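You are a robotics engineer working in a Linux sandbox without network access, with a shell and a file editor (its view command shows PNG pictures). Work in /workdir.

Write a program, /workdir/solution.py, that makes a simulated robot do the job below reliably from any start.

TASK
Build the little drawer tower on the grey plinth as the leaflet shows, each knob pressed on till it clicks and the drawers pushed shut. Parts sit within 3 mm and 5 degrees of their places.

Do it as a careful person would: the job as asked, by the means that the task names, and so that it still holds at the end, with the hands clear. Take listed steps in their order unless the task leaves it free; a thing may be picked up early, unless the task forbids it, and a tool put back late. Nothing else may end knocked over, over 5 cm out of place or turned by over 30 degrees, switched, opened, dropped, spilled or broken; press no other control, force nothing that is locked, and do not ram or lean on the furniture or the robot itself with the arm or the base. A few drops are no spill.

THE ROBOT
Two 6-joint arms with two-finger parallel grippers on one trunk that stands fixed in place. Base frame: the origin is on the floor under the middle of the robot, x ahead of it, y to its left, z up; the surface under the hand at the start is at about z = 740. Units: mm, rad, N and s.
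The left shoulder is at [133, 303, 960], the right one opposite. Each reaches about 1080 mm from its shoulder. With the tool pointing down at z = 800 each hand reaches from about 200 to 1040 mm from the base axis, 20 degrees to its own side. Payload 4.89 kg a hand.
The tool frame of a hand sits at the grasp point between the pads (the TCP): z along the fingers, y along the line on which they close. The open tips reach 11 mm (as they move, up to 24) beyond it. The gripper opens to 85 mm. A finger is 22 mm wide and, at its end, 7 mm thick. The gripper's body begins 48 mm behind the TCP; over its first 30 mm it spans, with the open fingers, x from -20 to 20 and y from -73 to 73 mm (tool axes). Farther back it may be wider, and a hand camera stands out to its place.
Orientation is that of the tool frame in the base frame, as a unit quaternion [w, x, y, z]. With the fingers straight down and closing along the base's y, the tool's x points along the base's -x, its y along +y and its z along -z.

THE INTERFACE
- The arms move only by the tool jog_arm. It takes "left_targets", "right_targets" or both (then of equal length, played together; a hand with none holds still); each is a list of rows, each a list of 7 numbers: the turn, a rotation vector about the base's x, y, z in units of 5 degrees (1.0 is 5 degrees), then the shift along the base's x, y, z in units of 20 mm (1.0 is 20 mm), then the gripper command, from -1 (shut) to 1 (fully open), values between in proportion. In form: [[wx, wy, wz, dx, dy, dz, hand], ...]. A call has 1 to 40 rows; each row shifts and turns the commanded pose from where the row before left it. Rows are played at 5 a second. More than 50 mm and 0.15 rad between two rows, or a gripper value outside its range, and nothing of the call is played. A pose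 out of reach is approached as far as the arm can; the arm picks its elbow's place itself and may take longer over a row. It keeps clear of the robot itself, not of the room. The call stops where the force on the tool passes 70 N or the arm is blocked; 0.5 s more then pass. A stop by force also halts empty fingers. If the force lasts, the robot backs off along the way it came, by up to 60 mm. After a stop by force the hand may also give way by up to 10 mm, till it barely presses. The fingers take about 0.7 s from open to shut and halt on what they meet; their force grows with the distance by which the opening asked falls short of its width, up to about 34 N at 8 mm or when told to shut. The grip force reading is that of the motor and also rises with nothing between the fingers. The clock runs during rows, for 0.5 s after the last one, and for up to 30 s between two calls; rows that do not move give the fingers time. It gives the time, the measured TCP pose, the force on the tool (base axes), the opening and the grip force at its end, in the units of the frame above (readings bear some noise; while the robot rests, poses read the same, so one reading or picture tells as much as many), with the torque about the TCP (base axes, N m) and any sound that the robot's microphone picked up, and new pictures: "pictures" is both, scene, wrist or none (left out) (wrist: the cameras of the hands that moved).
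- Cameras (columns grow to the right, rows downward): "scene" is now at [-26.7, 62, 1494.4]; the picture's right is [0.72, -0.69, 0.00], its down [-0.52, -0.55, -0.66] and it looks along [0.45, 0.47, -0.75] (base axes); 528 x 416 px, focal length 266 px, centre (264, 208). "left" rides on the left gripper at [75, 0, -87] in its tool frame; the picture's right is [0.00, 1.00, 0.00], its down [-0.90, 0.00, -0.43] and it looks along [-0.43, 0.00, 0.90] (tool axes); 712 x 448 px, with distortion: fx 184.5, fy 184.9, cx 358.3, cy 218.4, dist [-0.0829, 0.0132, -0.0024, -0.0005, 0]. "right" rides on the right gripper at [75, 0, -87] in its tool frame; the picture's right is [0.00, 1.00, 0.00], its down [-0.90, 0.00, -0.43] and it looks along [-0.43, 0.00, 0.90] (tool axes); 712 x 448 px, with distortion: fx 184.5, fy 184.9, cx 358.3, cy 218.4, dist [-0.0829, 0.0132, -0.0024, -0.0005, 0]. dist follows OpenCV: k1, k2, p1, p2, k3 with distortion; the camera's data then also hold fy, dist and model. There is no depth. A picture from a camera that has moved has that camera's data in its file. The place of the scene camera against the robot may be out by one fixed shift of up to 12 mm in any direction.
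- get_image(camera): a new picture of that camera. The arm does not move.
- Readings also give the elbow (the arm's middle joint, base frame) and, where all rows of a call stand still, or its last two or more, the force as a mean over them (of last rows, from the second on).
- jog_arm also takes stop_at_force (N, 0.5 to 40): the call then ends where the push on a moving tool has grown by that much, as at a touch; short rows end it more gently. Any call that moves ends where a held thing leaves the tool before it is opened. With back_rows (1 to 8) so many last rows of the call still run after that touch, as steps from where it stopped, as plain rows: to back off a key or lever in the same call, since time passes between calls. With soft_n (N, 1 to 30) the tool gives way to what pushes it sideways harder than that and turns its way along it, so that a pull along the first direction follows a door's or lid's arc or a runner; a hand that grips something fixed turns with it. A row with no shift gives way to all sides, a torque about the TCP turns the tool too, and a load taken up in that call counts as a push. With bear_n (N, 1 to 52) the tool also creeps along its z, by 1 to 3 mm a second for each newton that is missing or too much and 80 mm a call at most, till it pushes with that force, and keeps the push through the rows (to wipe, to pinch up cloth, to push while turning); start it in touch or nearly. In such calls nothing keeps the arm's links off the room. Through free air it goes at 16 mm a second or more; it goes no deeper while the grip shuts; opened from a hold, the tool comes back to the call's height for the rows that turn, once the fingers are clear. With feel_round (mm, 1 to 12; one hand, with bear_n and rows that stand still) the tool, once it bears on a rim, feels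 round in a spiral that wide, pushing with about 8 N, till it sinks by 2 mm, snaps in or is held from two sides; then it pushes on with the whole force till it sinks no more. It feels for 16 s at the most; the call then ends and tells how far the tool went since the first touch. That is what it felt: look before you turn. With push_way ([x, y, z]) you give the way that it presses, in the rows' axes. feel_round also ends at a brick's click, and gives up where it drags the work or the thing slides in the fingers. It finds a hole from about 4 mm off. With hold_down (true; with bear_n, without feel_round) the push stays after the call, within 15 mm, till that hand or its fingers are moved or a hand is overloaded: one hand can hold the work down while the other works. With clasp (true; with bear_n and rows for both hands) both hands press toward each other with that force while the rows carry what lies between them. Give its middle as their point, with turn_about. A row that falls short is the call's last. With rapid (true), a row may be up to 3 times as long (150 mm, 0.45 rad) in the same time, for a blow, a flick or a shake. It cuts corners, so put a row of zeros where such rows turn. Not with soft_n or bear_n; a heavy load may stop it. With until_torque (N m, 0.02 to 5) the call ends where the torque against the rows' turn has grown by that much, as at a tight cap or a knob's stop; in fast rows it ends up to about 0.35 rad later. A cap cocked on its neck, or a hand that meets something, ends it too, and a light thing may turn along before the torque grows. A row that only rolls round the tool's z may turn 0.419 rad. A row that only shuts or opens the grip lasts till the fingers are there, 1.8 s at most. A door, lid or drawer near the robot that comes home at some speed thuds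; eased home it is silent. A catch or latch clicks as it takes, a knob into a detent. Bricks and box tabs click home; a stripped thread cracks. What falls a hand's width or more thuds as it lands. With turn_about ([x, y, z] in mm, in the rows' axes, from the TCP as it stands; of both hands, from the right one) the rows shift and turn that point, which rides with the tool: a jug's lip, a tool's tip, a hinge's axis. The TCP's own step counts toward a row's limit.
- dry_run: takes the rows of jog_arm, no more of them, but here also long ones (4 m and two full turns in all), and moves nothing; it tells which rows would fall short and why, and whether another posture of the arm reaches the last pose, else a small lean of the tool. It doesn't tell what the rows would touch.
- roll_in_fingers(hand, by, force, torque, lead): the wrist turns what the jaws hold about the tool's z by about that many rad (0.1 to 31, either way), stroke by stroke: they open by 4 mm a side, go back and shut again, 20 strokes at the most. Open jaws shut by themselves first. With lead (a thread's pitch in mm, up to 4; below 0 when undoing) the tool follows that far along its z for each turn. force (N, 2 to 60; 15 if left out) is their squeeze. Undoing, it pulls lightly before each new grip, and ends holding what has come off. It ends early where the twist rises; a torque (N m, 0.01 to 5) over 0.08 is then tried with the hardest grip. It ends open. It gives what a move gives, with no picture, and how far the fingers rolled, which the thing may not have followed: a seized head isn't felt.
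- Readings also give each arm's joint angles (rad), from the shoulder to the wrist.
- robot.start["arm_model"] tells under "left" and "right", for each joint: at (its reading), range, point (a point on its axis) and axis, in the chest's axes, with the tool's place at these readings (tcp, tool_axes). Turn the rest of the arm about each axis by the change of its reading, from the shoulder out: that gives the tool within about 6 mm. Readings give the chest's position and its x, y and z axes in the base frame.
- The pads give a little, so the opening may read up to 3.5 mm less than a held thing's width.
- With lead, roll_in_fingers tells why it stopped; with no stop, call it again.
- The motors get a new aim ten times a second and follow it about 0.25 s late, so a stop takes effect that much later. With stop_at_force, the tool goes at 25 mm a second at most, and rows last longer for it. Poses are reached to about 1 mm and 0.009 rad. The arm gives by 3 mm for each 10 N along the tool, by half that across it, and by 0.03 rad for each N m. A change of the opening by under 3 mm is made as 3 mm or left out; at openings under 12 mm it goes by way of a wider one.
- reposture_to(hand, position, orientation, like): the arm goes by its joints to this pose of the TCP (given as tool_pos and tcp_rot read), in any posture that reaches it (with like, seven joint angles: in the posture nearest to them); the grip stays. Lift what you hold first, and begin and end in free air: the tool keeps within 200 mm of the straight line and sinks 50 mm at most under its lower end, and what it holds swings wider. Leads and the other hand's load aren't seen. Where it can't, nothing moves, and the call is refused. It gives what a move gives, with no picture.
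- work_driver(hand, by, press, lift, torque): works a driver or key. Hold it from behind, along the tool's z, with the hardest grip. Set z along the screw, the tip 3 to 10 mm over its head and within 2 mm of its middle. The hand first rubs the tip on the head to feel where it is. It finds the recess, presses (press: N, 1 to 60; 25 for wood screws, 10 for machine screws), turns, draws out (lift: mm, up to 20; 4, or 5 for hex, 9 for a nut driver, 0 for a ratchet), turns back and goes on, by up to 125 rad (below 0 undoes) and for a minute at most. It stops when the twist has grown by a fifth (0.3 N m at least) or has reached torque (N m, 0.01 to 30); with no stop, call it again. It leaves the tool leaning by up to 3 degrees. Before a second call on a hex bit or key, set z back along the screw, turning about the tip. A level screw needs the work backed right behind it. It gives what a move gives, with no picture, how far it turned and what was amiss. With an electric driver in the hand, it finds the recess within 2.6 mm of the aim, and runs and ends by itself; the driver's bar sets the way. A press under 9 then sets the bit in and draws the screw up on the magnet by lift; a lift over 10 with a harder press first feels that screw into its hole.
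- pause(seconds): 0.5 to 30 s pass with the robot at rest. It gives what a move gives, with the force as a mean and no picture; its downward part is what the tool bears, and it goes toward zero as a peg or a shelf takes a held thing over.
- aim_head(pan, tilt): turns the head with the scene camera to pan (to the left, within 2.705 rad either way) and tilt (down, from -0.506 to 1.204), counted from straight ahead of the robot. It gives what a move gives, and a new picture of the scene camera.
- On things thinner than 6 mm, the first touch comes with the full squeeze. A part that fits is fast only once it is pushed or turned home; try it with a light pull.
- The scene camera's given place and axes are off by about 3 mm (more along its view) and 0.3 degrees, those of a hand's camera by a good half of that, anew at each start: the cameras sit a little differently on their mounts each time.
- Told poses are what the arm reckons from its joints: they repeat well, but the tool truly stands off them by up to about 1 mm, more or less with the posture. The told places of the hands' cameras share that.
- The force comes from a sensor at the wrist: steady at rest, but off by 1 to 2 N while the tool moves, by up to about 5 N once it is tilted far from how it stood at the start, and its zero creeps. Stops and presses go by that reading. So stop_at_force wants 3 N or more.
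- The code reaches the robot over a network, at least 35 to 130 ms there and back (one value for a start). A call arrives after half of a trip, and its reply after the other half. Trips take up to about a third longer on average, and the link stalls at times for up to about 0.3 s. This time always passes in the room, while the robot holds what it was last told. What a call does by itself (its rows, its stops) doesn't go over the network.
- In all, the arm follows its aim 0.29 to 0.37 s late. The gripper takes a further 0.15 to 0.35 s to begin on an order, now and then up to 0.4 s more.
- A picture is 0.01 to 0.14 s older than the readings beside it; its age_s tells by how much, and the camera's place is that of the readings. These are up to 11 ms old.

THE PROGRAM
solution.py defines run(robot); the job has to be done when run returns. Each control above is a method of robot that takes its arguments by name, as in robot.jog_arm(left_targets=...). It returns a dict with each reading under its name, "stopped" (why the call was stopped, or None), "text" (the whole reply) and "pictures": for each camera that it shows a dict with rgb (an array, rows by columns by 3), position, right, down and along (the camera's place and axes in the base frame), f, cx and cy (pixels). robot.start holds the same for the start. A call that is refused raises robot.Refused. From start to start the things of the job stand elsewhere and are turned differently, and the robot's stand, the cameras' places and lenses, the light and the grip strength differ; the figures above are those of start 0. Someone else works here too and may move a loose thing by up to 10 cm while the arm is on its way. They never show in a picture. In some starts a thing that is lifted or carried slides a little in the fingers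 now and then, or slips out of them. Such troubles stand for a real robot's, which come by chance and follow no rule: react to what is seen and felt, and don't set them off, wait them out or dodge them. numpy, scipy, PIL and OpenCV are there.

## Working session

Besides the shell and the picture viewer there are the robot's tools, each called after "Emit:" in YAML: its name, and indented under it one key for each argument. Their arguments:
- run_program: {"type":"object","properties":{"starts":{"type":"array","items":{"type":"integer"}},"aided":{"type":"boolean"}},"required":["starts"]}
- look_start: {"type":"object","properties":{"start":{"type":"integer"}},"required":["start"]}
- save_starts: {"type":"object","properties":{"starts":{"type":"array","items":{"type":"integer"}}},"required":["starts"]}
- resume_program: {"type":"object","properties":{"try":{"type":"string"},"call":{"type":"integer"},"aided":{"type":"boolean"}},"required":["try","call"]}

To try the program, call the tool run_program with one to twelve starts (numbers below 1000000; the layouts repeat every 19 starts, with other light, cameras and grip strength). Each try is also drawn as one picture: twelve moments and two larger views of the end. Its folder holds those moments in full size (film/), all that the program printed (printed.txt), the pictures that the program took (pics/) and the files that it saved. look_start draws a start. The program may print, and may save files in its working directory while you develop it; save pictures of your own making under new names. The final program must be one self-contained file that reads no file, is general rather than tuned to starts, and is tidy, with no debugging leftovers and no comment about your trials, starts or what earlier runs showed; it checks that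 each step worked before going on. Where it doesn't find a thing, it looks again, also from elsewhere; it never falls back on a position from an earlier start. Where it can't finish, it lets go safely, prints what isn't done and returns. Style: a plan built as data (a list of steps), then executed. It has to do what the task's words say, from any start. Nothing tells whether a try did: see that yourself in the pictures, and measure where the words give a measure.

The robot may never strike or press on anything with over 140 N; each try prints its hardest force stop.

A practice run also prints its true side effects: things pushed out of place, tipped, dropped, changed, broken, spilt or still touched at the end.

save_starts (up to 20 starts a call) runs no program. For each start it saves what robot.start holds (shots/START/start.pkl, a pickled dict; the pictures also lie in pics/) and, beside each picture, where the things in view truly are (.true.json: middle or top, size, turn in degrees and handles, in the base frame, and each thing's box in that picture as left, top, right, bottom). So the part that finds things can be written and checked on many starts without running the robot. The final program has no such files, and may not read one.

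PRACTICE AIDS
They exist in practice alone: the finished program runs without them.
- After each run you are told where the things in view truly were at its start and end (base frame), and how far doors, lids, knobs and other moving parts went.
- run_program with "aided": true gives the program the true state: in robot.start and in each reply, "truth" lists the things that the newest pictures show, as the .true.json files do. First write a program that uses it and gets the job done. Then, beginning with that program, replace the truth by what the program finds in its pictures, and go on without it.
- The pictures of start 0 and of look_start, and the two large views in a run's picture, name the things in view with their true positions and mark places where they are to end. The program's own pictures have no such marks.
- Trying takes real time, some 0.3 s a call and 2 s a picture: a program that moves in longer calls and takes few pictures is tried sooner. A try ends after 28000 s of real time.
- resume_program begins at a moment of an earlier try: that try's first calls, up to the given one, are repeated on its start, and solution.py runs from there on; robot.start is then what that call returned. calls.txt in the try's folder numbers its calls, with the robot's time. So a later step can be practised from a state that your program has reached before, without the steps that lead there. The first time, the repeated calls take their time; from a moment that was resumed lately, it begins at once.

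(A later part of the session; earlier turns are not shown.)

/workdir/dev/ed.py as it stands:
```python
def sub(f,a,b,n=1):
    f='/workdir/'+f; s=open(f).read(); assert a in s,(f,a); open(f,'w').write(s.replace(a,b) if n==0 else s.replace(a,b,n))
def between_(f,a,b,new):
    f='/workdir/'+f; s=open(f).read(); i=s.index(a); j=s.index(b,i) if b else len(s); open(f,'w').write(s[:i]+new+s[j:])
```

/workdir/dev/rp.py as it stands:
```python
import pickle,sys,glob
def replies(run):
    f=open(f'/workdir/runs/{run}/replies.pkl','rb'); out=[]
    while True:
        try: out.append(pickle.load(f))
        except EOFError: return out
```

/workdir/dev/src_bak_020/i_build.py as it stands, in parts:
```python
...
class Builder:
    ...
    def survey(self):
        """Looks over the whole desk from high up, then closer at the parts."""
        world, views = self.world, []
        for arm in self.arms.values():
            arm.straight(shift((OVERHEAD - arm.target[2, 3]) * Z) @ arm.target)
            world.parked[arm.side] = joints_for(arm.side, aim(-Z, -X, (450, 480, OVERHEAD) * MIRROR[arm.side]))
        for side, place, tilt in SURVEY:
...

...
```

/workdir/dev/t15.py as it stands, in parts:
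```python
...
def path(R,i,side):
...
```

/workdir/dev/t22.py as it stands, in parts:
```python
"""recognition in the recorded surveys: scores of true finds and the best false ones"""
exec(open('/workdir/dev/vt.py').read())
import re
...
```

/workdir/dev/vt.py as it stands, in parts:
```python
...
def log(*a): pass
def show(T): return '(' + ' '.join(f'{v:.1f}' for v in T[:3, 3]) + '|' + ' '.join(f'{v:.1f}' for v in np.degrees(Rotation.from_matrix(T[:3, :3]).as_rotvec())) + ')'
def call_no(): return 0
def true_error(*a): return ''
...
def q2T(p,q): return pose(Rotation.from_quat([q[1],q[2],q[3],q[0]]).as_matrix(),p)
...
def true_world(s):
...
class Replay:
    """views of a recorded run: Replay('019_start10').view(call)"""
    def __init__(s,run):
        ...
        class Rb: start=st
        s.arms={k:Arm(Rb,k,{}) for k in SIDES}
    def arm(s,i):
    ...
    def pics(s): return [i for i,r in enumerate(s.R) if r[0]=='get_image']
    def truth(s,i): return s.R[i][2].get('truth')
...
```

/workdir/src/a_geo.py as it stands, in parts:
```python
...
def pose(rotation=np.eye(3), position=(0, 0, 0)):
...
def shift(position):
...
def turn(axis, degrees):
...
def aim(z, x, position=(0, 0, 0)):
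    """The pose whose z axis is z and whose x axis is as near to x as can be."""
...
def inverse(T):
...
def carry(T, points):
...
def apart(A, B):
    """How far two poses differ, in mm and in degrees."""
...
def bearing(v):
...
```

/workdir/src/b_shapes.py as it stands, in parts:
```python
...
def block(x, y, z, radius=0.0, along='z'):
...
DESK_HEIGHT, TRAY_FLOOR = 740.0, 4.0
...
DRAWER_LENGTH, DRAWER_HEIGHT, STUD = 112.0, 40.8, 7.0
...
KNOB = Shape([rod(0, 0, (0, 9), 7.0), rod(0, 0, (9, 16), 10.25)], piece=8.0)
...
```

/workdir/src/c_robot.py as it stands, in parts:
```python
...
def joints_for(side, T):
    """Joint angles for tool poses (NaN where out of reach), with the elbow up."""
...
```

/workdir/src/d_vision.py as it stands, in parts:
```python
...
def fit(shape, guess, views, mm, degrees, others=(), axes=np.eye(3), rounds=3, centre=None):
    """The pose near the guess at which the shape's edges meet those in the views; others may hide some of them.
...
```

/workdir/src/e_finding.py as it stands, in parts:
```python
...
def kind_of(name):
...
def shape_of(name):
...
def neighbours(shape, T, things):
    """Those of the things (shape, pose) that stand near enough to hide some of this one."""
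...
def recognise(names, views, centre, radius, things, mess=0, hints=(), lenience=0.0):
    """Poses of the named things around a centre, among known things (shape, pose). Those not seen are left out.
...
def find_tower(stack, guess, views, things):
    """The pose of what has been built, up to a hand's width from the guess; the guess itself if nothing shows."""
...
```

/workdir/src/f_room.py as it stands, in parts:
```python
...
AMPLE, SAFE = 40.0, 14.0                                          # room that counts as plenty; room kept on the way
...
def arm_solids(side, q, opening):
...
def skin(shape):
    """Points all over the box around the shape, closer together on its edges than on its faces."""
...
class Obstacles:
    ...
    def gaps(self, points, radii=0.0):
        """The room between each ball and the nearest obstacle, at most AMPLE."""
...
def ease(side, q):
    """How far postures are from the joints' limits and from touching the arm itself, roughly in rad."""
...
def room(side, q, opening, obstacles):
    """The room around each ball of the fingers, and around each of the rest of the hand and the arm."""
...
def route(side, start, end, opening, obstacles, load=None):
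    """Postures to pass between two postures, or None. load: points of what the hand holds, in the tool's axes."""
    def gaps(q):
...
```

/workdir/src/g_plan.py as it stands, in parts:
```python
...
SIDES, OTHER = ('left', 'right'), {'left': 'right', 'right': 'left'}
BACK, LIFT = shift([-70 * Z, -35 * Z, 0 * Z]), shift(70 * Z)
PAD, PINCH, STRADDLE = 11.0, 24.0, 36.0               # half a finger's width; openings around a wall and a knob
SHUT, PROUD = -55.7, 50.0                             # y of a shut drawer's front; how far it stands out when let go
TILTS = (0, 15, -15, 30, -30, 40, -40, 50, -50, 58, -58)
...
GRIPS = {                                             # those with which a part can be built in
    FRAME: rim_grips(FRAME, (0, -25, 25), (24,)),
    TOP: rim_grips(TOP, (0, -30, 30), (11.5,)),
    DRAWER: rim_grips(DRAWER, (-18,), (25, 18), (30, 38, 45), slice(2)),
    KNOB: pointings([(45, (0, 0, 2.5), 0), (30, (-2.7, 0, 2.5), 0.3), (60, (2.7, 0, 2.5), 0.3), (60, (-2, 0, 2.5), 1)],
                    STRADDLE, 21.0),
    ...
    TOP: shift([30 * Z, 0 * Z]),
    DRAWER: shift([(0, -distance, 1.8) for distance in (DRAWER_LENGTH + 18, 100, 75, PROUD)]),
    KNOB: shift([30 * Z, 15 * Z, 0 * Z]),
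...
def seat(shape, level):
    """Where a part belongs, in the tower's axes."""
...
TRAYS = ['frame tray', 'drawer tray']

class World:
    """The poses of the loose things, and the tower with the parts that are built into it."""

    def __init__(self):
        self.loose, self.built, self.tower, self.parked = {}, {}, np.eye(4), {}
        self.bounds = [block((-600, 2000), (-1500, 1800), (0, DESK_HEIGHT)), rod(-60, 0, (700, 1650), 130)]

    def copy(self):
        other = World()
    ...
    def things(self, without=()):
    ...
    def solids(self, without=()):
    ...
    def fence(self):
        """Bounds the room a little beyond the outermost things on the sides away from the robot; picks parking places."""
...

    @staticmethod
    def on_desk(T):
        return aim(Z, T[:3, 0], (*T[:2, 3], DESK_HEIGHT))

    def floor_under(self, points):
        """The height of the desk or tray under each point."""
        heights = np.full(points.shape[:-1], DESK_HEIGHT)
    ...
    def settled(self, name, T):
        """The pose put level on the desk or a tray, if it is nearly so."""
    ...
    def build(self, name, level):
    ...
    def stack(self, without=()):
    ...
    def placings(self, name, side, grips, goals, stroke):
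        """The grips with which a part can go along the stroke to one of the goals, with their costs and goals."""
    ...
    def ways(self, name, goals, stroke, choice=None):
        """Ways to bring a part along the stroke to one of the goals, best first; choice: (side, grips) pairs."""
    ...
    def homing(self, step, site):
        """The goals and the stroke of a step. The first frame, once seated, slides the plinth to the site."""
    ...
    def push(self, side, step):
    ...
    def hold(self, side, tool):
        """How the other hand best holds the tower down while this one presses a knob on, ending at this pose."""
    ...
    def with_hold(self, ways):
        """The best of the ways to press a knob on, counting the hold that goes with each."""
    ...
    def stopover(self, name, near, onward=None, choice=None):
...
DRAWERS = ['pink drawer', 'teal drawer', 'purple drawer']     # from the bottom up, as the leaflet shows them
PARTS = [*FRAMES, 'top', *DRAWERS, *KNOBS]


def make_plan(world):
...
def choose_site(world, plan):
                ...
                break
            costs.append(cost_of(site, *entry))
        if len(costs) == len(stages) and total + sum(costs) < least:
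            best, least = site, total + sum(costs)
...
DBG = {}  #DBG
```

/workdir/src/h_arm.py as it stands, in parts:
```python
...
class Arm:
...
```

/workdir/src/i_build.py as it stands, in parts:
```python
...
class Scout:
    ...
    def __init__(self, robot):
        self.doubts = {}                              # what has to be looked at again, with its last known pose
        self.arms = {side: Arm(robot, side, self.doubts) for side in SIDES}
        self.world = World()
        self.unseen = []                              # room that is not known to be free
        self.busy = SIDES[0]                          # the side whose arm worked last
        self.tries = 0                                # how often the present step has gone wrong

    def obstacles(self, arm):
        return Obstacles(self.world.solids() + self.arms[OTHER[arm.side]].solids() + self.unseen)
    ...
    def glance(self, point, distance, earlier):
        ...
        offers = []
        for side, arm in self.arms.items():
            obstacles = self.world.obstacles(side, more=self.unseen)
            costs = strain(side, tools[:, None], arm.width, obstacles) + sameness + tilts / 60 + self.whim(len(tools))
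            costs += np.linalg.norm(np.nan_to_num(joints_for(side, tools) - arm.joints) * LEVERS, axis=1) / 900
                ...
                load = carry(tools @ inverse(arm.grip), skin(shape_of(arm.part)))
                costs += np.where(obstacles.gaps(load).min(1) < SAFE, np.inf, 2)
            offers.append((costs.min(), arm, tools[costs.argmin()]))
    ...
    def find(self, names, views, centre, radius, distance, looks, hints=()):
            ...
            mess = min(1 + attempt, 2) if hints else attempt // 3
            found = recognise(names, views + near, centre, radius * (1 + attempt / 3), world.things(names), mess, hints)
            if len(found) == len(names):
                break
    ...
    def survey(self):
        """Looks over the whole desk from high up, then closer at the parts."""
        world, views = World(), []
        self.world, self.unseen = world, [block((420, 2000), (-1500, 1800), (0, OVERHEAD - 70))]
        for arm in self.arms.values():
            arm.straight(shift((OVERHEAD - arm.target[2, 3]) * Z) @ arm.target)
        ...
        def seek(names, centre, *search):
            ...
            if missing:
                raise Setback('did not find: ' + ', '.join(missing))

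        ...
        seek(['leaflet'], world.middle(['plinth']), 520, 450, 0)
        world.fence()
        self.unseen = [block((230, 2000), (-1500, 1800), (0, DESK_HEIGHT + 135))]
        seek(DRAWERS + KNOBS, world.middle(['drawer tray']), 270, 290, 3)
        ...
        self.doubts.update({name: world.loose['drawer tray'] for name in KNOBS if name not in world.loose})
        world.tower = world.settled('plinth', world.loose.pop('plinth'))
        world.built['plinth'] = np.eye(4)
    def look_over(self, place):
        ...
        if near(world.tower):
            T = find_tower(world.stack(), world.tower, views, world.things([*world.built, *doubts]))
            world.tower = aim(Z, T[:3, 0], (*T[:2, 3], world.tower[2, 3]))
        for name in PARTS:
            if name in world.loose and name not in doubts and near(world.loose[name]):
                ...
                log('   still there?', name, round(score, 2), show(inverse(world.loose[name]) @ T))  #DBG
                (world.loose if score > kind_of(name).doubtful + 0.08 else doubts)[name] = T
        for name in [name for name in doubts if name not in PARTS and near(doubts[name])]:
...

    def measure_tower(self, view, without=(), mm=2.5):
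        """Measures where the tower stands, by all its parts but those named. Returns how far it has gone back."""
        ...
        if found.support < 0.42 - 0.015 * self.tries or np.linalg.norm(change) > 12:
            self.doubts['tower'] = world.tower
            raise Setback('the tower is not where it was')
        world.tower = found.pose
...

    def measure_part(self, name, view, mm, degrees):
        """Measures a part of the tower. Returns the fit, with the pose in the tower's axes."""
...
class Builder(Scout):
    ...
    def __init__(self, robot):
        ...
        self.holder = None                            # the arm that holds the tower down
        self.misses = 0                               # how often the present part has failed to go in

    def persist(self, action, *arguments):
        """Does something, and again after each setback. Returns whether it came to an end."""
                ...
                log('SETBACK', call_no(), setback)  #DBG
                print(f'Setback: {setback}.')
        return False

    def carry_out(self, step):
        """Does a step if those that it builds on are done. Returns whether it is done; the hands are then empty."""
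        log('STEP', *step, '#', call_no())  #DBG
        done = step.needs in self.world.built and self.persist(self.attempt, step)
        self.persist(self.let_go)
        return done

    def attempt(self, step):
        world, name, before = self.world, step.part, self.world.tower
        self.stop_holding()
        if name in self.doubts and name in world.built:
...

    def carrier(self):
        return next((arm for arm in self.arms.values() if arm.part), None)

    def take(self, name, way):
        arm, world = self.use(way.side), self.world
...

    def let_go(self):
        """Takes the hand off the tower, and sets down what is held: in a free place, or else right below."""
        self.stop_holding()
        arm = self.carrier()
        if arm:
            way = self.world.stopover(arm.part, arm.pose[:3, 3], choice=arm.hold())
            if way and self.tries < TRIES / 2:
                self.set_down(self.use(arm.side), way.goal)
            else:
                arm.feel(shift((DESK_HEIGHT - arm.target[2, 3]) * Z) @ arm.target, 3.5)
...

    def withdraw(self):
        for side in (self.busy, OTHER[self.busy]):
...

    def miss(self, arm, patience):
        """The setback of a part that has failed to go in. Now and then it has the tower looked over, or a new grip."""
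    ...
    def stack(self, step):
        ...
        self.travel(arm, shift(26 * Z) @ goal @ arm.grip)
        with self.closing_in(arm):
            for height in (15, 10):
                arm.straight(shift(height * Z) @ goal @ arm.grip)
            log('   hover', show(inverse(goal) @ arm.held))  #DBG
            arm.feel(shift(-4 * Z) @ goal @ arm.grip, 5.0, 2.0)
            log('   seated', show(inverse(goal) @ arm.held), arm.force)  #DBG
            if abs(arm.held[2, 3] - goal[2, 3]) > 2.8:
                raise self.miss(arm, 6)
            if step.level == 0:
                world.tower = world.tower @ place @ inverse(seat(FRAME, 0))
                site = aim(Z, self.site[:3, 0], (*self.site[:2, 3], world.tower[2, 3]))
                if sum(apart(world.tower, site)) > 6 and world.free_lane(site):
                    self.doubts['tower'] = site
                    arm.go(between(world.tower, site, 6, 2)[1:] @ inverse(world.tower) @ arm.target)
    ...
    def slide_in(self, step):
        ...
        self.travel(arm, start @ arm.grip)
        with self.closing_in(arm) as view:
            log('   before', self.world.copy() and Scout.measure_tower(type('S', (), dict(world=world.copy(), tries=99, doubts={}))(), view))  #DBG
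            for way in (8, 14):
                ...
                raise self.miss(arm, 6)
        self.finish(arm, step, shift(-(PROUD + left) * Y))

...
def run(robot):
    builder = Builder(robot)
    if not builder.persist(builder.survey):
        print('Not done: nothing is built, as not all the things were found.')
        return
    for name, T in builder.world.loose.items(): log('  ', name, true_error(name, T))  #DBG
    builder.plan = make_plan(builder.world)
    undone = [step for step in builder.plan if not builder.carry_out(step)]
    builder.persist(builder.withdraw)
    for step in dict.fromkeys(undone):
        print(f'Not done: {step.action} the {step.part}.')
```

```bash
cd /workdir/dev && python - <<'E'
from ed import *
f='src/i_build.py'
sub(f,'''        self.arms = {side: Arm(robot, side, self.doubts) for side in SIDES}
        self.world = World()
''','''        self.world = World()
        self.arms = {side: Arm(robot, side, self.world, self.doubts) for side in SIDES}
''')
sub(f,'''        for side, arm in self.arms.items():
            obstacles = self.world.obstacles(side, more=self.unseen)
''','''        for arm in [self.carrier()] if self.carrier() else self.arms.values():
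            side, obstacles = arm.side, self.world.obstacles(arm.side, more=self.unseen)
''')
sub(f,"costs += np.where(obstacles.gaps(load).min(1) < SAFE, np.inf, 2)","costs[obstacles.gaps(load).min(1) < SAFE] = np.inf")
sub(f,'''    def carrier(self):
        return next((arm for arm in self.arms.values() if arm.part), None)

''','')
sub(f,'''    def obstacles(self, arm):''','''    def carrier(self):
        return next((arm for arm in self.arms.values() if arm.part), None)

    def obstacles(self, arm):''')
sub(f,'''            found = recognise(names, views + near, centre, radius * (1 + attempt / 3), world.things(names), mess, hints)
''','''            found = recognise(names, views + near, centre, radius * (1 + attempt / 3), world.things(names), mess, hints,
                              0.025 * attempt)
''')
sub(f,'''        world, views = World(), []
        self.world, self.unseen = world, [block((420, 2000), (-1500, 1800), (0, OVERHEAD - 70))]
''','''        world, views = self.world, []
        world.forget()
        self.unseen = [block((420, 2000), (-1500, 1800), (0, OVERHEAD - 70))]
''')
sub(f,'''        world.fence()
''','''        world.loose.update({name: on_desk(world.loose[name]) for name in TRAYS})
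        world.fence()
''')
sub(f,"world.tower = world.settled('plinth', world.loose.pop('plinth'))","world.tower = on_desk(world.loose.pop('plinth'))")
sub(f,'''            T = find_tower(world.stack(), world.tower, views, world.things([*world.built, *doubts]))
            world.tower = aim(Z, T[:3, 0], (*T[:2, 3], world.tower[2, 3]))
''','''            world.tower = on_desk(find_tower(world.stack(), world.tower, views, world.things([*world.built, *doubts])))
''')
sub(f,"score > kind_of(name).doubtful + 0.08 else","score > kind_of(name).doubtful else")
between_(f,"    def measure_tower(","    def measure_part(",'''    def sight_tower(self, view, without=(), mm=2.5):
        """Fits the tower by all its parts but those named; further off only if it does not show where it was."""
        world, shape = self.world, self.world.stack(without)
        others = neighbours(shape, world.tower, world.things(set(world.built) - set(without)))
        found, wide = (fit(shape, on_desk(world.tower), [view], (off, off, 0.8), (0.15, 0.15, min(0.6 * off, 4)), others)
                       for off in (mm, 9))
        log('   tower', f'{found.support:.2f} {wide.support:.2f}', round(found.seen), 'change', show(inverse(world.tower) @ found.pose), show(inverse(world.tower) @ wide.pose) if wide.support > found.support + 0.04 else '', true_error('plinth', found.pose))  #DBG
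        return wide if found.support < min(0.55, wide.support - 0.04 - 2 / (found.seen + 1)) else found

    def measure_tower(self, view, without=(), mm=2.5):
        found = self.sight_tower(view, without, mm)
        if found.support < 0.42 - 0.015 * self.tries or apart(found.pose, self.world.tower)[0] > 12:
            self.doubts['tower'] = self.world.tower
            raise Setback('the tower is not where it was')
        self.world.tower = found.pose

''')
sub(f,"                print(f'Setback: {setback}.')\n","                self.trouble = setback\n")
sub(f,'''        self.misses = 0                               # how often the present part has failed to go in
''','''        self.misses = 0                               # how often the present part has failed to go in
        self.trouble = None                           # the last setback
''')
between_(f,"    def carry_out(","    def attempt(",'''    def carry_out(self, step):
        """Does a step if those that it builds on are done, or says why it is not done; then empties the hands."""
        log('STEP', *step, '#', call_no())  #DBG
        if step.needs not in self.world.built or self.carrier():
            print(f'Not done: {step.action} the {step.part}, as an earlier step failed.')
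        elif not self.persist(self.attempt, step):
            print(f'Not done: {step.action} the {step.part}, as {self.trouble}.')
        self.persist(self.let_go)

''')
between_(f,"    def let_go(","    def withdraw(",'''    def let_go(self):
        """Takes the hand off the tower, and sets down what is held: in a free place, or else where it was taken."""
        self.stop_holding()
        arm = self.carrier()
        if arm:
            way = self.tries % 2 == 0 and self.world.stopover(arm.part, self.world.tower[:3, 3], choice=arm.hold())
            self.set_down(self.use(arm.side), way.goal if way else arm.taken.origin)

''')
sub(f,'''        self.doubts['tower'] = world.tower
        raise Setback(f'there is no way to bring''','''        self.doubts.update({name: world.loose[name]} if name in world.loose else {}, tower=world.tower)
        raise Setback(f'there is no way to bring''')
sub(f,'''    def miss(self, arm, patience):''','''    def miss(self, arm, patience=4):''')
sub(f,"self.miss(arm, 6)","self.miss(arm)",0)
between_(f,"        with self.closing_in(arm) as view:\n            log('   before'","        self.finish(arm, step, shift(-(PROUD",'''        with self.closing_in(arm):
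            for way in (5, 10):
                arm.straight(start @ shift(way * Y) @ arm.grip)
            log('   ready', show(inverse(start) @ arm.held))  #DBG
            if (arm.feel(shift(16 * start[:3, 1]) @ arm.target, 3.0, 2.0) > 5
                    or (inverse(world.tower) @ self.sight_tower(arm.look()).pose)[1, 3] > 5):
                raise self.miss(arm)
            left = arm.feel(shift(((inverse(arm.held) @ world.tower @ place)[1, 3] - PROUD) * start[:3, 1]) @ arm.target, 5.0)
            log('   in', round(left, 1), show(inverse(world.tower @ place) @ arm.held), arm.force)  #DBG
            if left > 12:
                raise self.miss(arm)
            self.measure_tower(arm.look())
''')
between_(f,"    if not builder.persist(builder.survey):",None,'''    if not builder.persist(builder.survey):
        print(f'Not done: nothing is built, as {builder.trouble}.')
        return
    for name, T in builder.world.loose.items(): log('  ', name, true_error(name, T))  #DBG
    builder.plan = make_plan(builder.world)
    for step in builder.plan:
        builder.carry_out(step)
    if not builder.persist(builder.withdraw):
        print(f'The hands are clear but not drawn back, as {builder.trouble}.')
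''')
sub(f,"raise Setback('did not find: ' + ', '.join(missing))","raise Setback('these were not found: ' + ', '.join(missing))")
f='src/g_plan.py'
sub(f,'''    @staticmethod
    def on_desk(T):
        return aim(Z, T[:3, 0], (*T[:2, 3], DESK_HEIGHT))

''','')
sub(f,'''class World:''','''def on_desk(T):
    return aim(Z, T[:3, 0], (*T[:2, 3], DESK_HEIGHT))


class World:''')
sub(f,'''    def __init__(self):
        self.loose, self.built,''','''    def __init__(self):
        self.forget()

    def forget(self):
        self.loose, self.built,''')
sub('dev/vt.py',"Arm(Rb,k,{})","Arm(Rb,k,World(),{})")
E
cd ..; sed -n 1,14p src/h_arm.py; tail -8 runs/022_start26/log.txt | cut -c1-150; grep -n "vantage" runs/022_start26/log.txt | tail -1; cat > dev/t24.py <<'E'
exec(open('/workdir/dev/vt.py').read())
r=Replay('022_start26'); rep=r.R[-2][2]
w=true_world(26%19)
for n in PARTS: del w.loose[n]
ts=[t for t in r.truth(r.pics()[-1]) if 'plinth' in t['name']][0]; print(ts)
for yaw in (0,180):
  w.tower=shift([*ts['centre'][:2],740])@turn(Z,ts['yaw']+yaw)
  for l in range(3): w.build(FRAMES[l],l); w.build(DRAWERS[l],l); w.build(KNOBS[l],l)
  w.build('top',3)
  P={s:q2T(rep[s+'_tool_pos'],rep[s+'_tcp_rot']) for s in SIDES}; Q={s:joints_for(s,P[s]) for s in SIDES}
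  print({s:(show(P[s]),Q[s],w.parked[s],ease(s,Q[s])) for s in SIDES})
  ob=Obstacles(w.solids()+arm_solids('left',Q['left'],36))
  print(np.hstack(room('right',np.array([Q['right'],w.parked['right']]),36.0,ob)).min(1), [route('right',Q['right'],w.parked['right'],36.0,ob) is not None for _ in range(5)])
E
python dev/t24.py
```

```text
# ---------------------------------------------------------------- moving an arm

SLIDES = [(0.7, 0.2, 0.1, 3), (4, 5, 0.1, 4), (2, 3, 5, 6), (9, 14, 0.1, 6)]     # mm, swing and sag in degrees, rounds


class Setback(Exception):
    """Something did not go as it should."""


class Arm:
    """One arm with its gripper and camera. `pose` is as measured; `target` is where the last row aimed."""

SETBACK 393 there is no free way for the right hand
SETBACK 393 there is no free way for the right hand
SETBACK 393 there is no free way for the right hand
SETBACK 393 there is no free way for the right hand
SETBACK 393 there is no free way for the right hand
SETBACK 393 there is no free way for the right hand
SETBACK 393 there is no free way for the right hand
calls 395 cpu 188
339:   vantage -0.8 [ 0. 55. 90.  0.] # 391
{'name': 'grey plinth', 'centre': [837.0, 89.0, 748.0], 'size': [128.0, 122.0, 17.0], 'yaw': 142.0, 'tilt': 0, 'foot_top_z': [740.0, 757.0]}
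{'left': ('(196.6 795.7 1139.9|-103.6 147.1 0.0)', array([-1.56, -0.28,  1.81,  1.54,  1.57, -0.34]), array([-1.56, -0.27,  1.81,  1.54,  1.57, -0.34]), np.float64(0.27458560772122476)), 'right': ('(541.5 -440.2 1236.3|11.7 157.4 41.9)', array([-0.63, -0.19,  1.6 ,  1.38,  0.98, -0.49]), array([-1.56, -0.27,  1.81,  1.54,  1.57, -0.34]), np.float64(0.3568706048047189))}
[37.93 40.  ] [True, True, True, True, True]
{'left': ('(196.6 795.7 1139.9|-103.6 147.1 0.0)', array([-1.56, -0.28,  1.81,  1.54,  1.57, -0.34]), array([-1.56, -0.27,  1.81,  1.54,  1.57, -0.34]), np.float64(0.27458560772122476)), 'right': ('(541.5 -440.2 1236.3|11.7 157.4 41.9)', array([-0.63, -0.19,  1.6 ,  1.38,  0.98, -0.49]), array([-1.56, -0.27,  1.81,  1.54,  1.57, -0.34]), np.float64(0.3568706048047189))}
[37.93 40.  ] [True, True, True, True, True]
```

```bash
cd /workdir && sed -n 338,347p runs/022_start26/log.txt | cut -c1-250; python - <<'E'
import sys; sys.path.insert(0,'dev')
from rp import replies
R=replies('022_start26')
for i in range(391,len(R)):
    n,kw,r=R[i]; print(i,n,{k:len(v) if isinstance(v,list) else v for k,v in kw.items()},r.get('left_tool_pos'),r.get('right_tool_pos'),r.get('stopped'))
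E
```

```text
STEP push shut purple drawer 2 purple drawer # 391
   vantage -0.8 [ 0. 55. 90.  0.] # 391
   tower 0.63 0.62 243 change (0.5 0.2 -0.3|-0.0 -0.1 -1.0)  [true off [ 0.6 -0.1 -0.4] yaw 179.2]
   check purple drawer 0.79 32 (0.1 -1.8 0.3|-0.3 -0.1 0.0) [0.21 0.22 0.05]
SETBACK 393 there is no free way for the right hand
SETBACK 393 there is no free way for the right hand
SETBACK 393 there is no free way for the right hand
SETBACK 393 there is no free way for the right hand
SETBACK 393 there is no free way for the right hand
SETBACK 393 there is no free way for the right hand
391 get_image {'camera': 'right'} None None None
392 jog_arm {'right_targets': 16} [196.4, 795.9, 1139.9] [793.0, 32.8, 956.8] None
393 get_image {'camera': 'right'} None None None
394 jog_arm {'right_targets': 22} [196.6, 795.7, 1139.9] [541.5, -440.2, 1236.3] None
395 jog_arm {'right_targets': 21} [196.5, 795.8, 1139.9] [196.3, -795.8, 1139.5] None
```

```bash
cd /workdir && sed -i "s/rep=r.R\[-2\]\[2\]/rep=r.R[392][2]/; s/for yaw in (0,180)/for yaw in (180,)/" dev/t24.py && cat >> dev/t24.py <<'E'
  a,b=Q['right'],w.parked['right']
  q=np.linspace(a,b,12); print(np.hstack(room('right',q,36.0,ob)).min(1), np.hstack(room('right',q,36.0,ob)).argmin(1), ease('right',q))
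  print([ (s.pose[:3,3].round(),s.half) for s in w.bounds[2:]], w.loose['leaflet'][:3,3])
E
time python dev/t24.py
```

```text
{'name': 'grey plinth', 'centre': [837.0, 89.0, 748.0], 'size': [128.0, 122.0, 17.0], 'yaw': 142.0, 'tilt': 0, 'foot_top_z': [740.0, 757.0]}
{'left': ('(196.4 795.9 1139.9|-103.6 147.1 0.0)', array([-1.57, -0.28,  1.81,  1.54,  1.57, -0.34]), array([-1.56, -0.27,  1.81,  1.54,  1.57, -0.34]), np.float64(0.2748939112150415)), 'right': ('(793.0 32.8 956.8|-54.0 110.2 31.3)', array([ 0.24,  0.8 ,  1.5 ,  3.23,  1.  , -0.38]), array([-1.56, -0.27,  1.81,  1.54,  1.57, -0.34]), np.float64(0.4507934350107021))}
[21.15 40.  ] [False, False, False, False, True]
[  21.15   40.     -9.03  -86.93 -143.92 -175.93 -182.45 -161.74 -129.01  -79.04  -17.35   40.  ] [ 3  0  3 25 22 22  0  0 17 27 27  0] [0.45 0.5  0.55 0.61 0.66 0.71 0.76 0.67 0.57 0.47 0.37 0.28]
[(array([ 1304., -1398.,   428.]), array([1088.67, 3000.  ,  427.5 ])), (array([ 1305., -1400.,  1500.]), array([1086.17, 3000.  , 1500.  ])), (array([1503., 1402.,  428.]), array([ 944.74, 3000.  ,  427.5 ])), (array([1567., 1461., 1500.]), array([ 857.24, 3000.  , 1500.  ]))] [ 903. -185.  740.]
real	0m33.704s
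user	0m33.765s
sys	0m0.112s
```

```bash
cd /workdir && cat > dev/t25.py <<'E'
"""collects route problems from the planner's ways in the true worlds"""
exec(open('/workdir/dev/vt.py').read())
P=[]
for s in eval(sys.argv[1]):
    t0=time.time(); w=true_world(s); plan=make_plan(w); site=choose_site(w,plan); d,a=apart(site,w.tower); t1=time.time(); o=[]
    def add(tag,side,A,B,opening,way=None,name=None):
        ob=w.solids([name] if way else [])+arm_solids(OTHER[side],w.parked[OTHER[side]],85.0)
        qa,qb=(w.parked[side] if T is None else joints_for(side,T) for T in (A,B))
        if np.isfinite([qa,qb]).all(): P.append((s,tag,side,qa,qb,opening,[tuple(x) for x in ob],carry(inverse(way.grip),skin(shape_of(name))) if way else None))
    for st in dict.fromkeys(plan):
        if st.action!='push shut':
            g=w.homing(st,site); ways=w.ways(st.part,*g)
            if not ways:
                onward=[(side,w.placings(st.part,side,GRIPS[shape_of(st.part)],*g)[0]) for side in SIDES]
                y=w.stopover(st.part,w.tower[:3,3],onward)
                o.append(f'{st.part[:2]} STOP '+(f'{y.cost:.1f} {y.side}' if y else 'NONE'))
                if y: w.loose[st.part]=y.goal; ways=w.ways(st.part,*g)
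            if st.action=='press on': ways=w.with_hold(ways)
            o.append(f'{st.part[:2]}{ways[0].side[0].upper()}{ways[0].cost:.1f}' if ways else 'XXX')
            if ways:
                y=ways[0]
                add('pick '+st.part,y.side,None,y.origin@y.grip@BACK[0],y.grips.opening)
                add('carry '+st.part,y.side,LIFT@y.origin@y.grip,y.goal@g[1][0]@y.grip,3.0,y,st.part)
        w.tower=site; w.build(st.part,st.level)
        if st.action=='push shut':
            c,tool,side=min([(*w.push(side,st),side) for side in SIDES],key=first); o.append(f'p{c:.1f}')
            add('leave '+st.part,side,w.tower@seat(KNOB,st.level)@shift(45*Z)@tool,None,36.0)
    print(s,f'{t1-t0:.0f}+{time.time()-t1:.0f}s',f"cost {DBG['least']:.1f} move {d:.0f}/{min(a,180-a):.0f} front",round(bearing(-site[:3,1])),' '.join(o),flush=True)
pickle.dump(P,open(sys.argv[2],'wb'))
E
export OMP_NUM_THREADS=1 OPENBLAS_NUM_THREADS=1; (timeout 560 python dev/t25.py "range(0,19,2)" data/routes0.pkl > /tmp/o.txt 2>&1 & timeout 560 python dev/t25.py "range(1,19,2)" data/routes1.pkl > /tmp/n.txt 2>&1; wait); cat /tmp/o.txt /tmp/n.txt
```

```text
0 80+2s cost 20.6 move 40/12 front -70 frL0.0 frL0.1 frL0.0 toL0.1 teL2.0 p0.7 piL2.0 p0.9 puL2.2 p0.7 knR5.6 knR4.5 knR4.3
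2 113+6s cost 16.5 move 40/0 front 135 frL0.0 frL0.1 frL0.1 toL1.4 te STOP 2.2 right teL1.7 p0.3 piR2.2 p0.3 puL1.7 p0.4 knL4.0 knL4.3 knL4.1
4 46+1s cost 17.9 move 40/24 front 127 frL0.1 frL0.1 frL0.1 toL0.1 teL1.7 p0.4 piL1.9 p0.4 puL1.8 p0.4 knL4.5 knL4.5 knL4.8
6 70+2s cost 17.1 move 40/24 front 162 frL0.0 frL0.1 frL0.2 toL2.1 teR2.1 p0.3 piR2.3 p0.4 puL1.9 p0.4 knL4.2 knR4.2 knR4.2
8 72+6s cost 19.4 move 0/72 front 128 frL0.2 frL0.1 frL0.2 toL1.8 te STOP 2.6 left teL1.6 p0.3 piR2.4 p0.3 puR2.2 p0.4 knL4.1 knL4.5 knL4.1
10 82+2s cost 16.4 move 0/0 front 144 frL0.1 frL0.1 frL0.3 toL0.8 teR2.4 p0.3 piR2.2 p0.3 puR2.3 p0.4 knL4.1 knL4.1 knL4.1
1 370+2s cost 17.1 move 40/24 front -107 frL0.0 frL0.1 frL0.1 toL0.1 teR2.0 p0.6 piR1.6 p0.7 puR1.8 p0.4 knR4.1 knR4.1 knR5.5
3 113+5s cost 17.5 move 0/24 front -137 frL0.2 frL0.6 frL0.5 toL2.1 te STOP 2.4 right teR1.7 p0.4 piR1.6 p0.5 puR1.8 p0.4 knR4.1 knR4.0 knR4.2
```

```bash
cd /workdir && cat > /tmp/p.py <<'E'
exec(open('/workdir/dev/vt.py').read())
import cProfile,pstats
w=true_world(int(sys.argv[1])); plan=make_plan(w)
cProfile.run('site=choose_site(w,plan)','/tmp/prof'+sys.argv[1]); print(DBG)
pstats.Stats('/tmp/prof'+sys.argv[1]).sort_stats('cumtime').print_stats(14)
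E
export OMP_NUM_THREADS=1 OPENBLAS_NUM_THREADS=1; (python /tmp/p.py 4 | cut -c1-420 > /tmp/o.txt & python /tmp/p.py 10 | cut -c1-420| head -1 > /tmp/n.txt; wait); grep -v "^$" /tmp/o.txt | tail -20 | cut -c1-400; cat /tmp/n.txt
```

```text
{'sites': np.int64(304), 'least': np.float64(17.907530386399), 'parts': [('teal drawer', 1.0), ('knob 1', 3.7), ('purple drawer', 1.6), ('knob 2', 3.7), ('pink drawer', 1.5), ('frame 3', 0.1), ('frame 1', 0.1), ('frame 2', 0.1), ('top', 0.0), ('teal drawer', 0.4), ('pink drawer', 0.4), ('purple drawer', 0.4), ('knob 3', 3.7)]}
Thu Dec 24 04:54:06 2026    /tmp/prof4
         11616105 function calls (11612841 primitive calls) in 50.458 seconds
   Ordered by: cumulative time
   List reduced from 244 to 14 due to restriction <14>
   ncalls  tottime  percall  cumtime  percall filename:lineno(function)
        1    0.000    0.000   50.460   50.460 {built-in method builtins.exec}
        1    0.000    0.000   50.460   50.460 <string>:1(<module>)
        1    0.016    0.016   50.460   50.460 /workdir/src/g_plan.py:370(choose_site)
     1000    0.015    0.000   48.429    0.048 /workdir/src/g_plan.py:382(cost_of)
     2649    0.208    0.000   39.219    0.015 /workdir/src/g_plan.py:104(fitting)
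     2649    0.277    0.000   39.010    0.015 /workdir/src/f_room.py:99(strain)
9014/5758   19.811    0.002   34.189    0.006 /workdir/src/f_room.py:52(gaps)
     2212    0.295    0.000   33.211    0.015 /workdir/src/f_room.py:87(room)
      827    0.048    0.000   23.303    0.028 /workdir/src/g_plan.py:274(nudge)
      874    0.050    0.000   22.713    0.026 /workdir/src/g_plan.py:255(ways)
      257    0.021    0.000   17.154    0.067 /workdir/src/g_plan.py:296(with_hold)
      575    0.021    0.000   17.123    0.030 /workdir/src/g_plan.py:290(hold)
     1748    0.143    0.000   14.115    0.008 /workdir/src/g_plan.py:242(placings)
      760    0.018    0.000    8.962    0.012 /workdir/src/g_plan.py:236(picks)
{'sites': np.int64(270), 'least': np.float64(16.359585680970724), 'parts': [('teal drawer', 1.7), ('frame 2', 0.0), ('knob 1', 3.3), ('pink drawer', 1.8), ('knob 2', 3.3), ('frame 3', 0.0), ('purple drawer', 1.8), ('frame 1', 0.0), ('top', 0.0), ('teal drawer', 0.3), ('pink drawer', 0.3), ('purple drawer', 0.4), ('knob 3', 3.4)]}
```

```bash
cd /workdir/dev && python - <<'E'
from ed import *
f='src/g_plan.py'
sub(f,"SHUT, PROUD = -55.7, 50.0 ","SHUT, PROUD = -55.7, 54.0 ")
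sub(f,"(DRAWER_LENGTH + 18, 100, 75, PROUD)","(DRAWER_LENGTH + 18, 92, PROUD)")
sub(f,"            costs.append(cost_of(site, *entry))\n","            costs.append(max(cost_of(site, *entry) - USUAL_COST[entry[0].action], 0))\n")
sub(f,"PARTS = [*FRAMES, 'top', *DRAWERS, *KNOBS]\n","PARTS = [*FRAMES, 'top', *DRAWERS, *KNOBS]\nUSUAL_COST = {'stack': 0.1, 'slide in': 0.6, 'push shut': 0.4, 'press on': 3.4}     # even with plenty of room\n")
E
cd ..; export OMP_NUM_THREADS=1 OPENBLAS_NUM_THREADS=1; (timeout 570 python dev/t25.py "range(0,19,2)" data/routes0.pkl > /tmp/o.txt 2>&1 & timeout 570 python dev/t25.py "range(1,19,2)" data/routes1.pkl > /tmp/n.txt 2>&1; wait); cat /tmp/o.txt /tmp/n.txt
```

```text
0 41+1s cost 4.5 move 40/12 front -70 frL0.0 frL0.1 frL0.0 toL0.1 teL1.1 p0.7 piL1.1 p0.9 puL1.1 p0.7 knR5.6 knR4.5 knR4.3
2 5+5s cost 1.3 move 0/12 front 123 frL0.0 frL0.1 frL0.1 toL1.4 te STOP 1.5 right teR1.1 p0.4 piR1.3 p0.4 puL1.1 p0.4 knL4.1 knL4.4 knL4.1
4 11+1s cost 2.7 move 40/24 front 127 frL0.1 frL0.1 frL0.1 toL0.1 teL1.1 p0.4 piL1.3 p0.4 puL1.1 p0.4 knL4.5 knL4.5 knL4.8
6 5+2s cost 1.8 move 40/24 front 162 frL0.0 frL0.1 frL0.2 toL2.1 teR1.3 p0.3 piR1.6 p0.4 puL1.2 p0.4 knL4.2 knR4.2 knR4.2
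8 10+4s cost 4.2 move 0/72 front 128 frL0.2 frL0.1 frL0.2 toL1.8 te STOP 1.9 left teL0.9 p0.3 piR1.7 p0.3 puR1.2 p0.4 knL4.1 knL4.5 knL4.1
10 5+1s cost 1.1 move 0/0 front 144 frL0.1 frL0.1 frL0.3 toL0.8 teR1.6 p0.3 piR1.3 p0.3 puR1.4 p0.4 knL4.1 knL4.1 knL4.1
12 5+1s cost 1.1 move 0/12 front -130 frL0.2 frL0.3 frL0.4 toL1.7 teR1.1 p0.5 piR1.0 p0.5 puR1.1 p0.4 knR4.1 knR4.0 knR4.1
14 6+4s cost 1.7 move 0/12 front -110 frL0.1 frL0.4 frL0.5 toL1.7 te STOP 1.7 left teR1.3 p0.4 piR1.1 p0.6 puR1.1 p0.4 knR4.3 knR4.1 knR4.1
16 43+1s cost 5.4 move 179/0 front -105 frL0.0 frL0.0 frL0.0 toL0.1 teL1.8 p0.4 piL1.1 p0.7 puL1.1 p0.4 knR4.5 knR4.3 knR4.5
18 5+4s cost 0.9 move 0/0 front 134 frL0.1 frL0.1 frL0.2 toL1.8 te STOP 2.1 right teL1.1 p0.3 piR1.2 p0.3 puR1.3 p0.4 knL4.1 knL4.2 knL4.1
1 18+2s cost 2.2 move 40/24 front -107 frL0.0 frL0.1 frL0.1 toL0.1 teR1.3 p0.6 piR1.0 p0.7 puR1.0 p0.4 knR4.1 knR4.1 knR5.5
3 6+4s cost 2.3 move 0/24 front -137 frL0.2 frL0.6 frL0.5 toL2.1 te STOP 1.6 left teL1.0 p0.4 piR1.0 p0.5 puR1.0 p0.4 knR4.1 knR4.0 knR4.2
5 40+1s cost 6.4 move 126/48 front -98 frL0.1 frL0.0 frL0.0 toL0.1 teL1.4 p0.9 piL1.1 p0.9 puL1.1 p0.5 knR4.5 knR4.3 knR4.4
7 6+4s cost 2.5 move 40/24 front -117 frL0.1 frL0.3 frL0.3 toL1.0 te STOP 1.6 left teR1.2 p0.4 piR1.7 p0.6 puR1.1 p0.4 knR4.3 knR4.0 knR4.1
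9 33+1s cost 4.8 move 40/24 front 72 frL0.1 frL0.0 frL0.0 toL0.0 teL1.7 p0.4 piL1.2 p0.7 puL1.2 p0.5 knL5.0 knL5.0 knL5.1
11 8+1s cost 3.6 move 0/72 front 122 frL0.1 frL0.1 frL0.3 toL1.8 teL2.9 p0.3 piR1.3 p0.3 puR1.4 p0.4 knL4.1 knL4.1 knL4.1
13 5+1s cost 1.6 move 0/24 front 128 frL0.1 frL0.2 frL0.1 toL1.8 piR1.6 p0.3 puR1.3 p0.4 teL0.9 p0.3 knL4.1 knL4.2 knL4.3
15 7+2s cost 1.6 move 0/0 front 151 frL0.1 frL0.1 frL0.2 toL1.8 teR1.2 p0.4 piR1.8 p0.5 puR1.2 p0.3 knL4.1 knL4.3 knR5.7
17 9+1s cost 1.9 move 40/24 front -88 frL0.1 frL0.1 frL0.2 toL1.7 teR1.1 p0.6 piR1.1 p0.5 puR1.2 p0.5 knR4.2 knR4.3 knR4.1
```

```bash
cd /workdir && wc -l src/*.py && ls dev runs | head -120
```

```text
    95 src/a_geo.py
   173 src/b_shapes.py
    72 src/c_robot.py
   269 src/d_vision.py
   152 src/e_finding.py
   157 src/f_room.py
   415 src/g_plan.py
   168 src/h_arm.py
   507 src/i_build.py
  2008 total
dev:
an.py
an2.py
an3.py
base.py
dbg.py
dims.py
e1.py
e2.py
ed.py
hook1.py
kin.py
maps.py
meas.py
mk.py
mkx.py
replay.py
rp.py
sheet.py
src_bak_020
src_bak_022
t0.py
t1.py
t10.py
t11.py
t12.py
t13.py
t14.py
t15.py
t16.py
t17.py
t18.py
t19.py
t2.py
t20.py
t21.py
t22.py
t23.py
t24.py
t25.py
t3.py
t4.py
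t5.py
t6.py
t7.py
t8.py
t9.py
tr.py
vt.py
x1.py

runs:
002_start1
003_start1
004_start1
005_start1
006_start1
007_start1
008_start1
009_start1
010_start1
011_start1
012_start0
012_start1
012_start2
012_start3
012_start4
012_start5
012_start6
012_start7
012_start8
012_start9
013_start10
013_start11
013_start12
013_start13
013_start14
013_start15
013_start16
013_start17
013_start18
013_start7
013_start8
014_start10
015_start10
016_start10
017_start10
018_start10
019_start10
019_start17
020_start0
020_start1
020_start12
020_start13
020_start17
020_start2
020_start3
020_start7
021_start13
022_start21
022_start22
022_start24
022_start26
022_start27
022_start28
022_start30
022_start35
```

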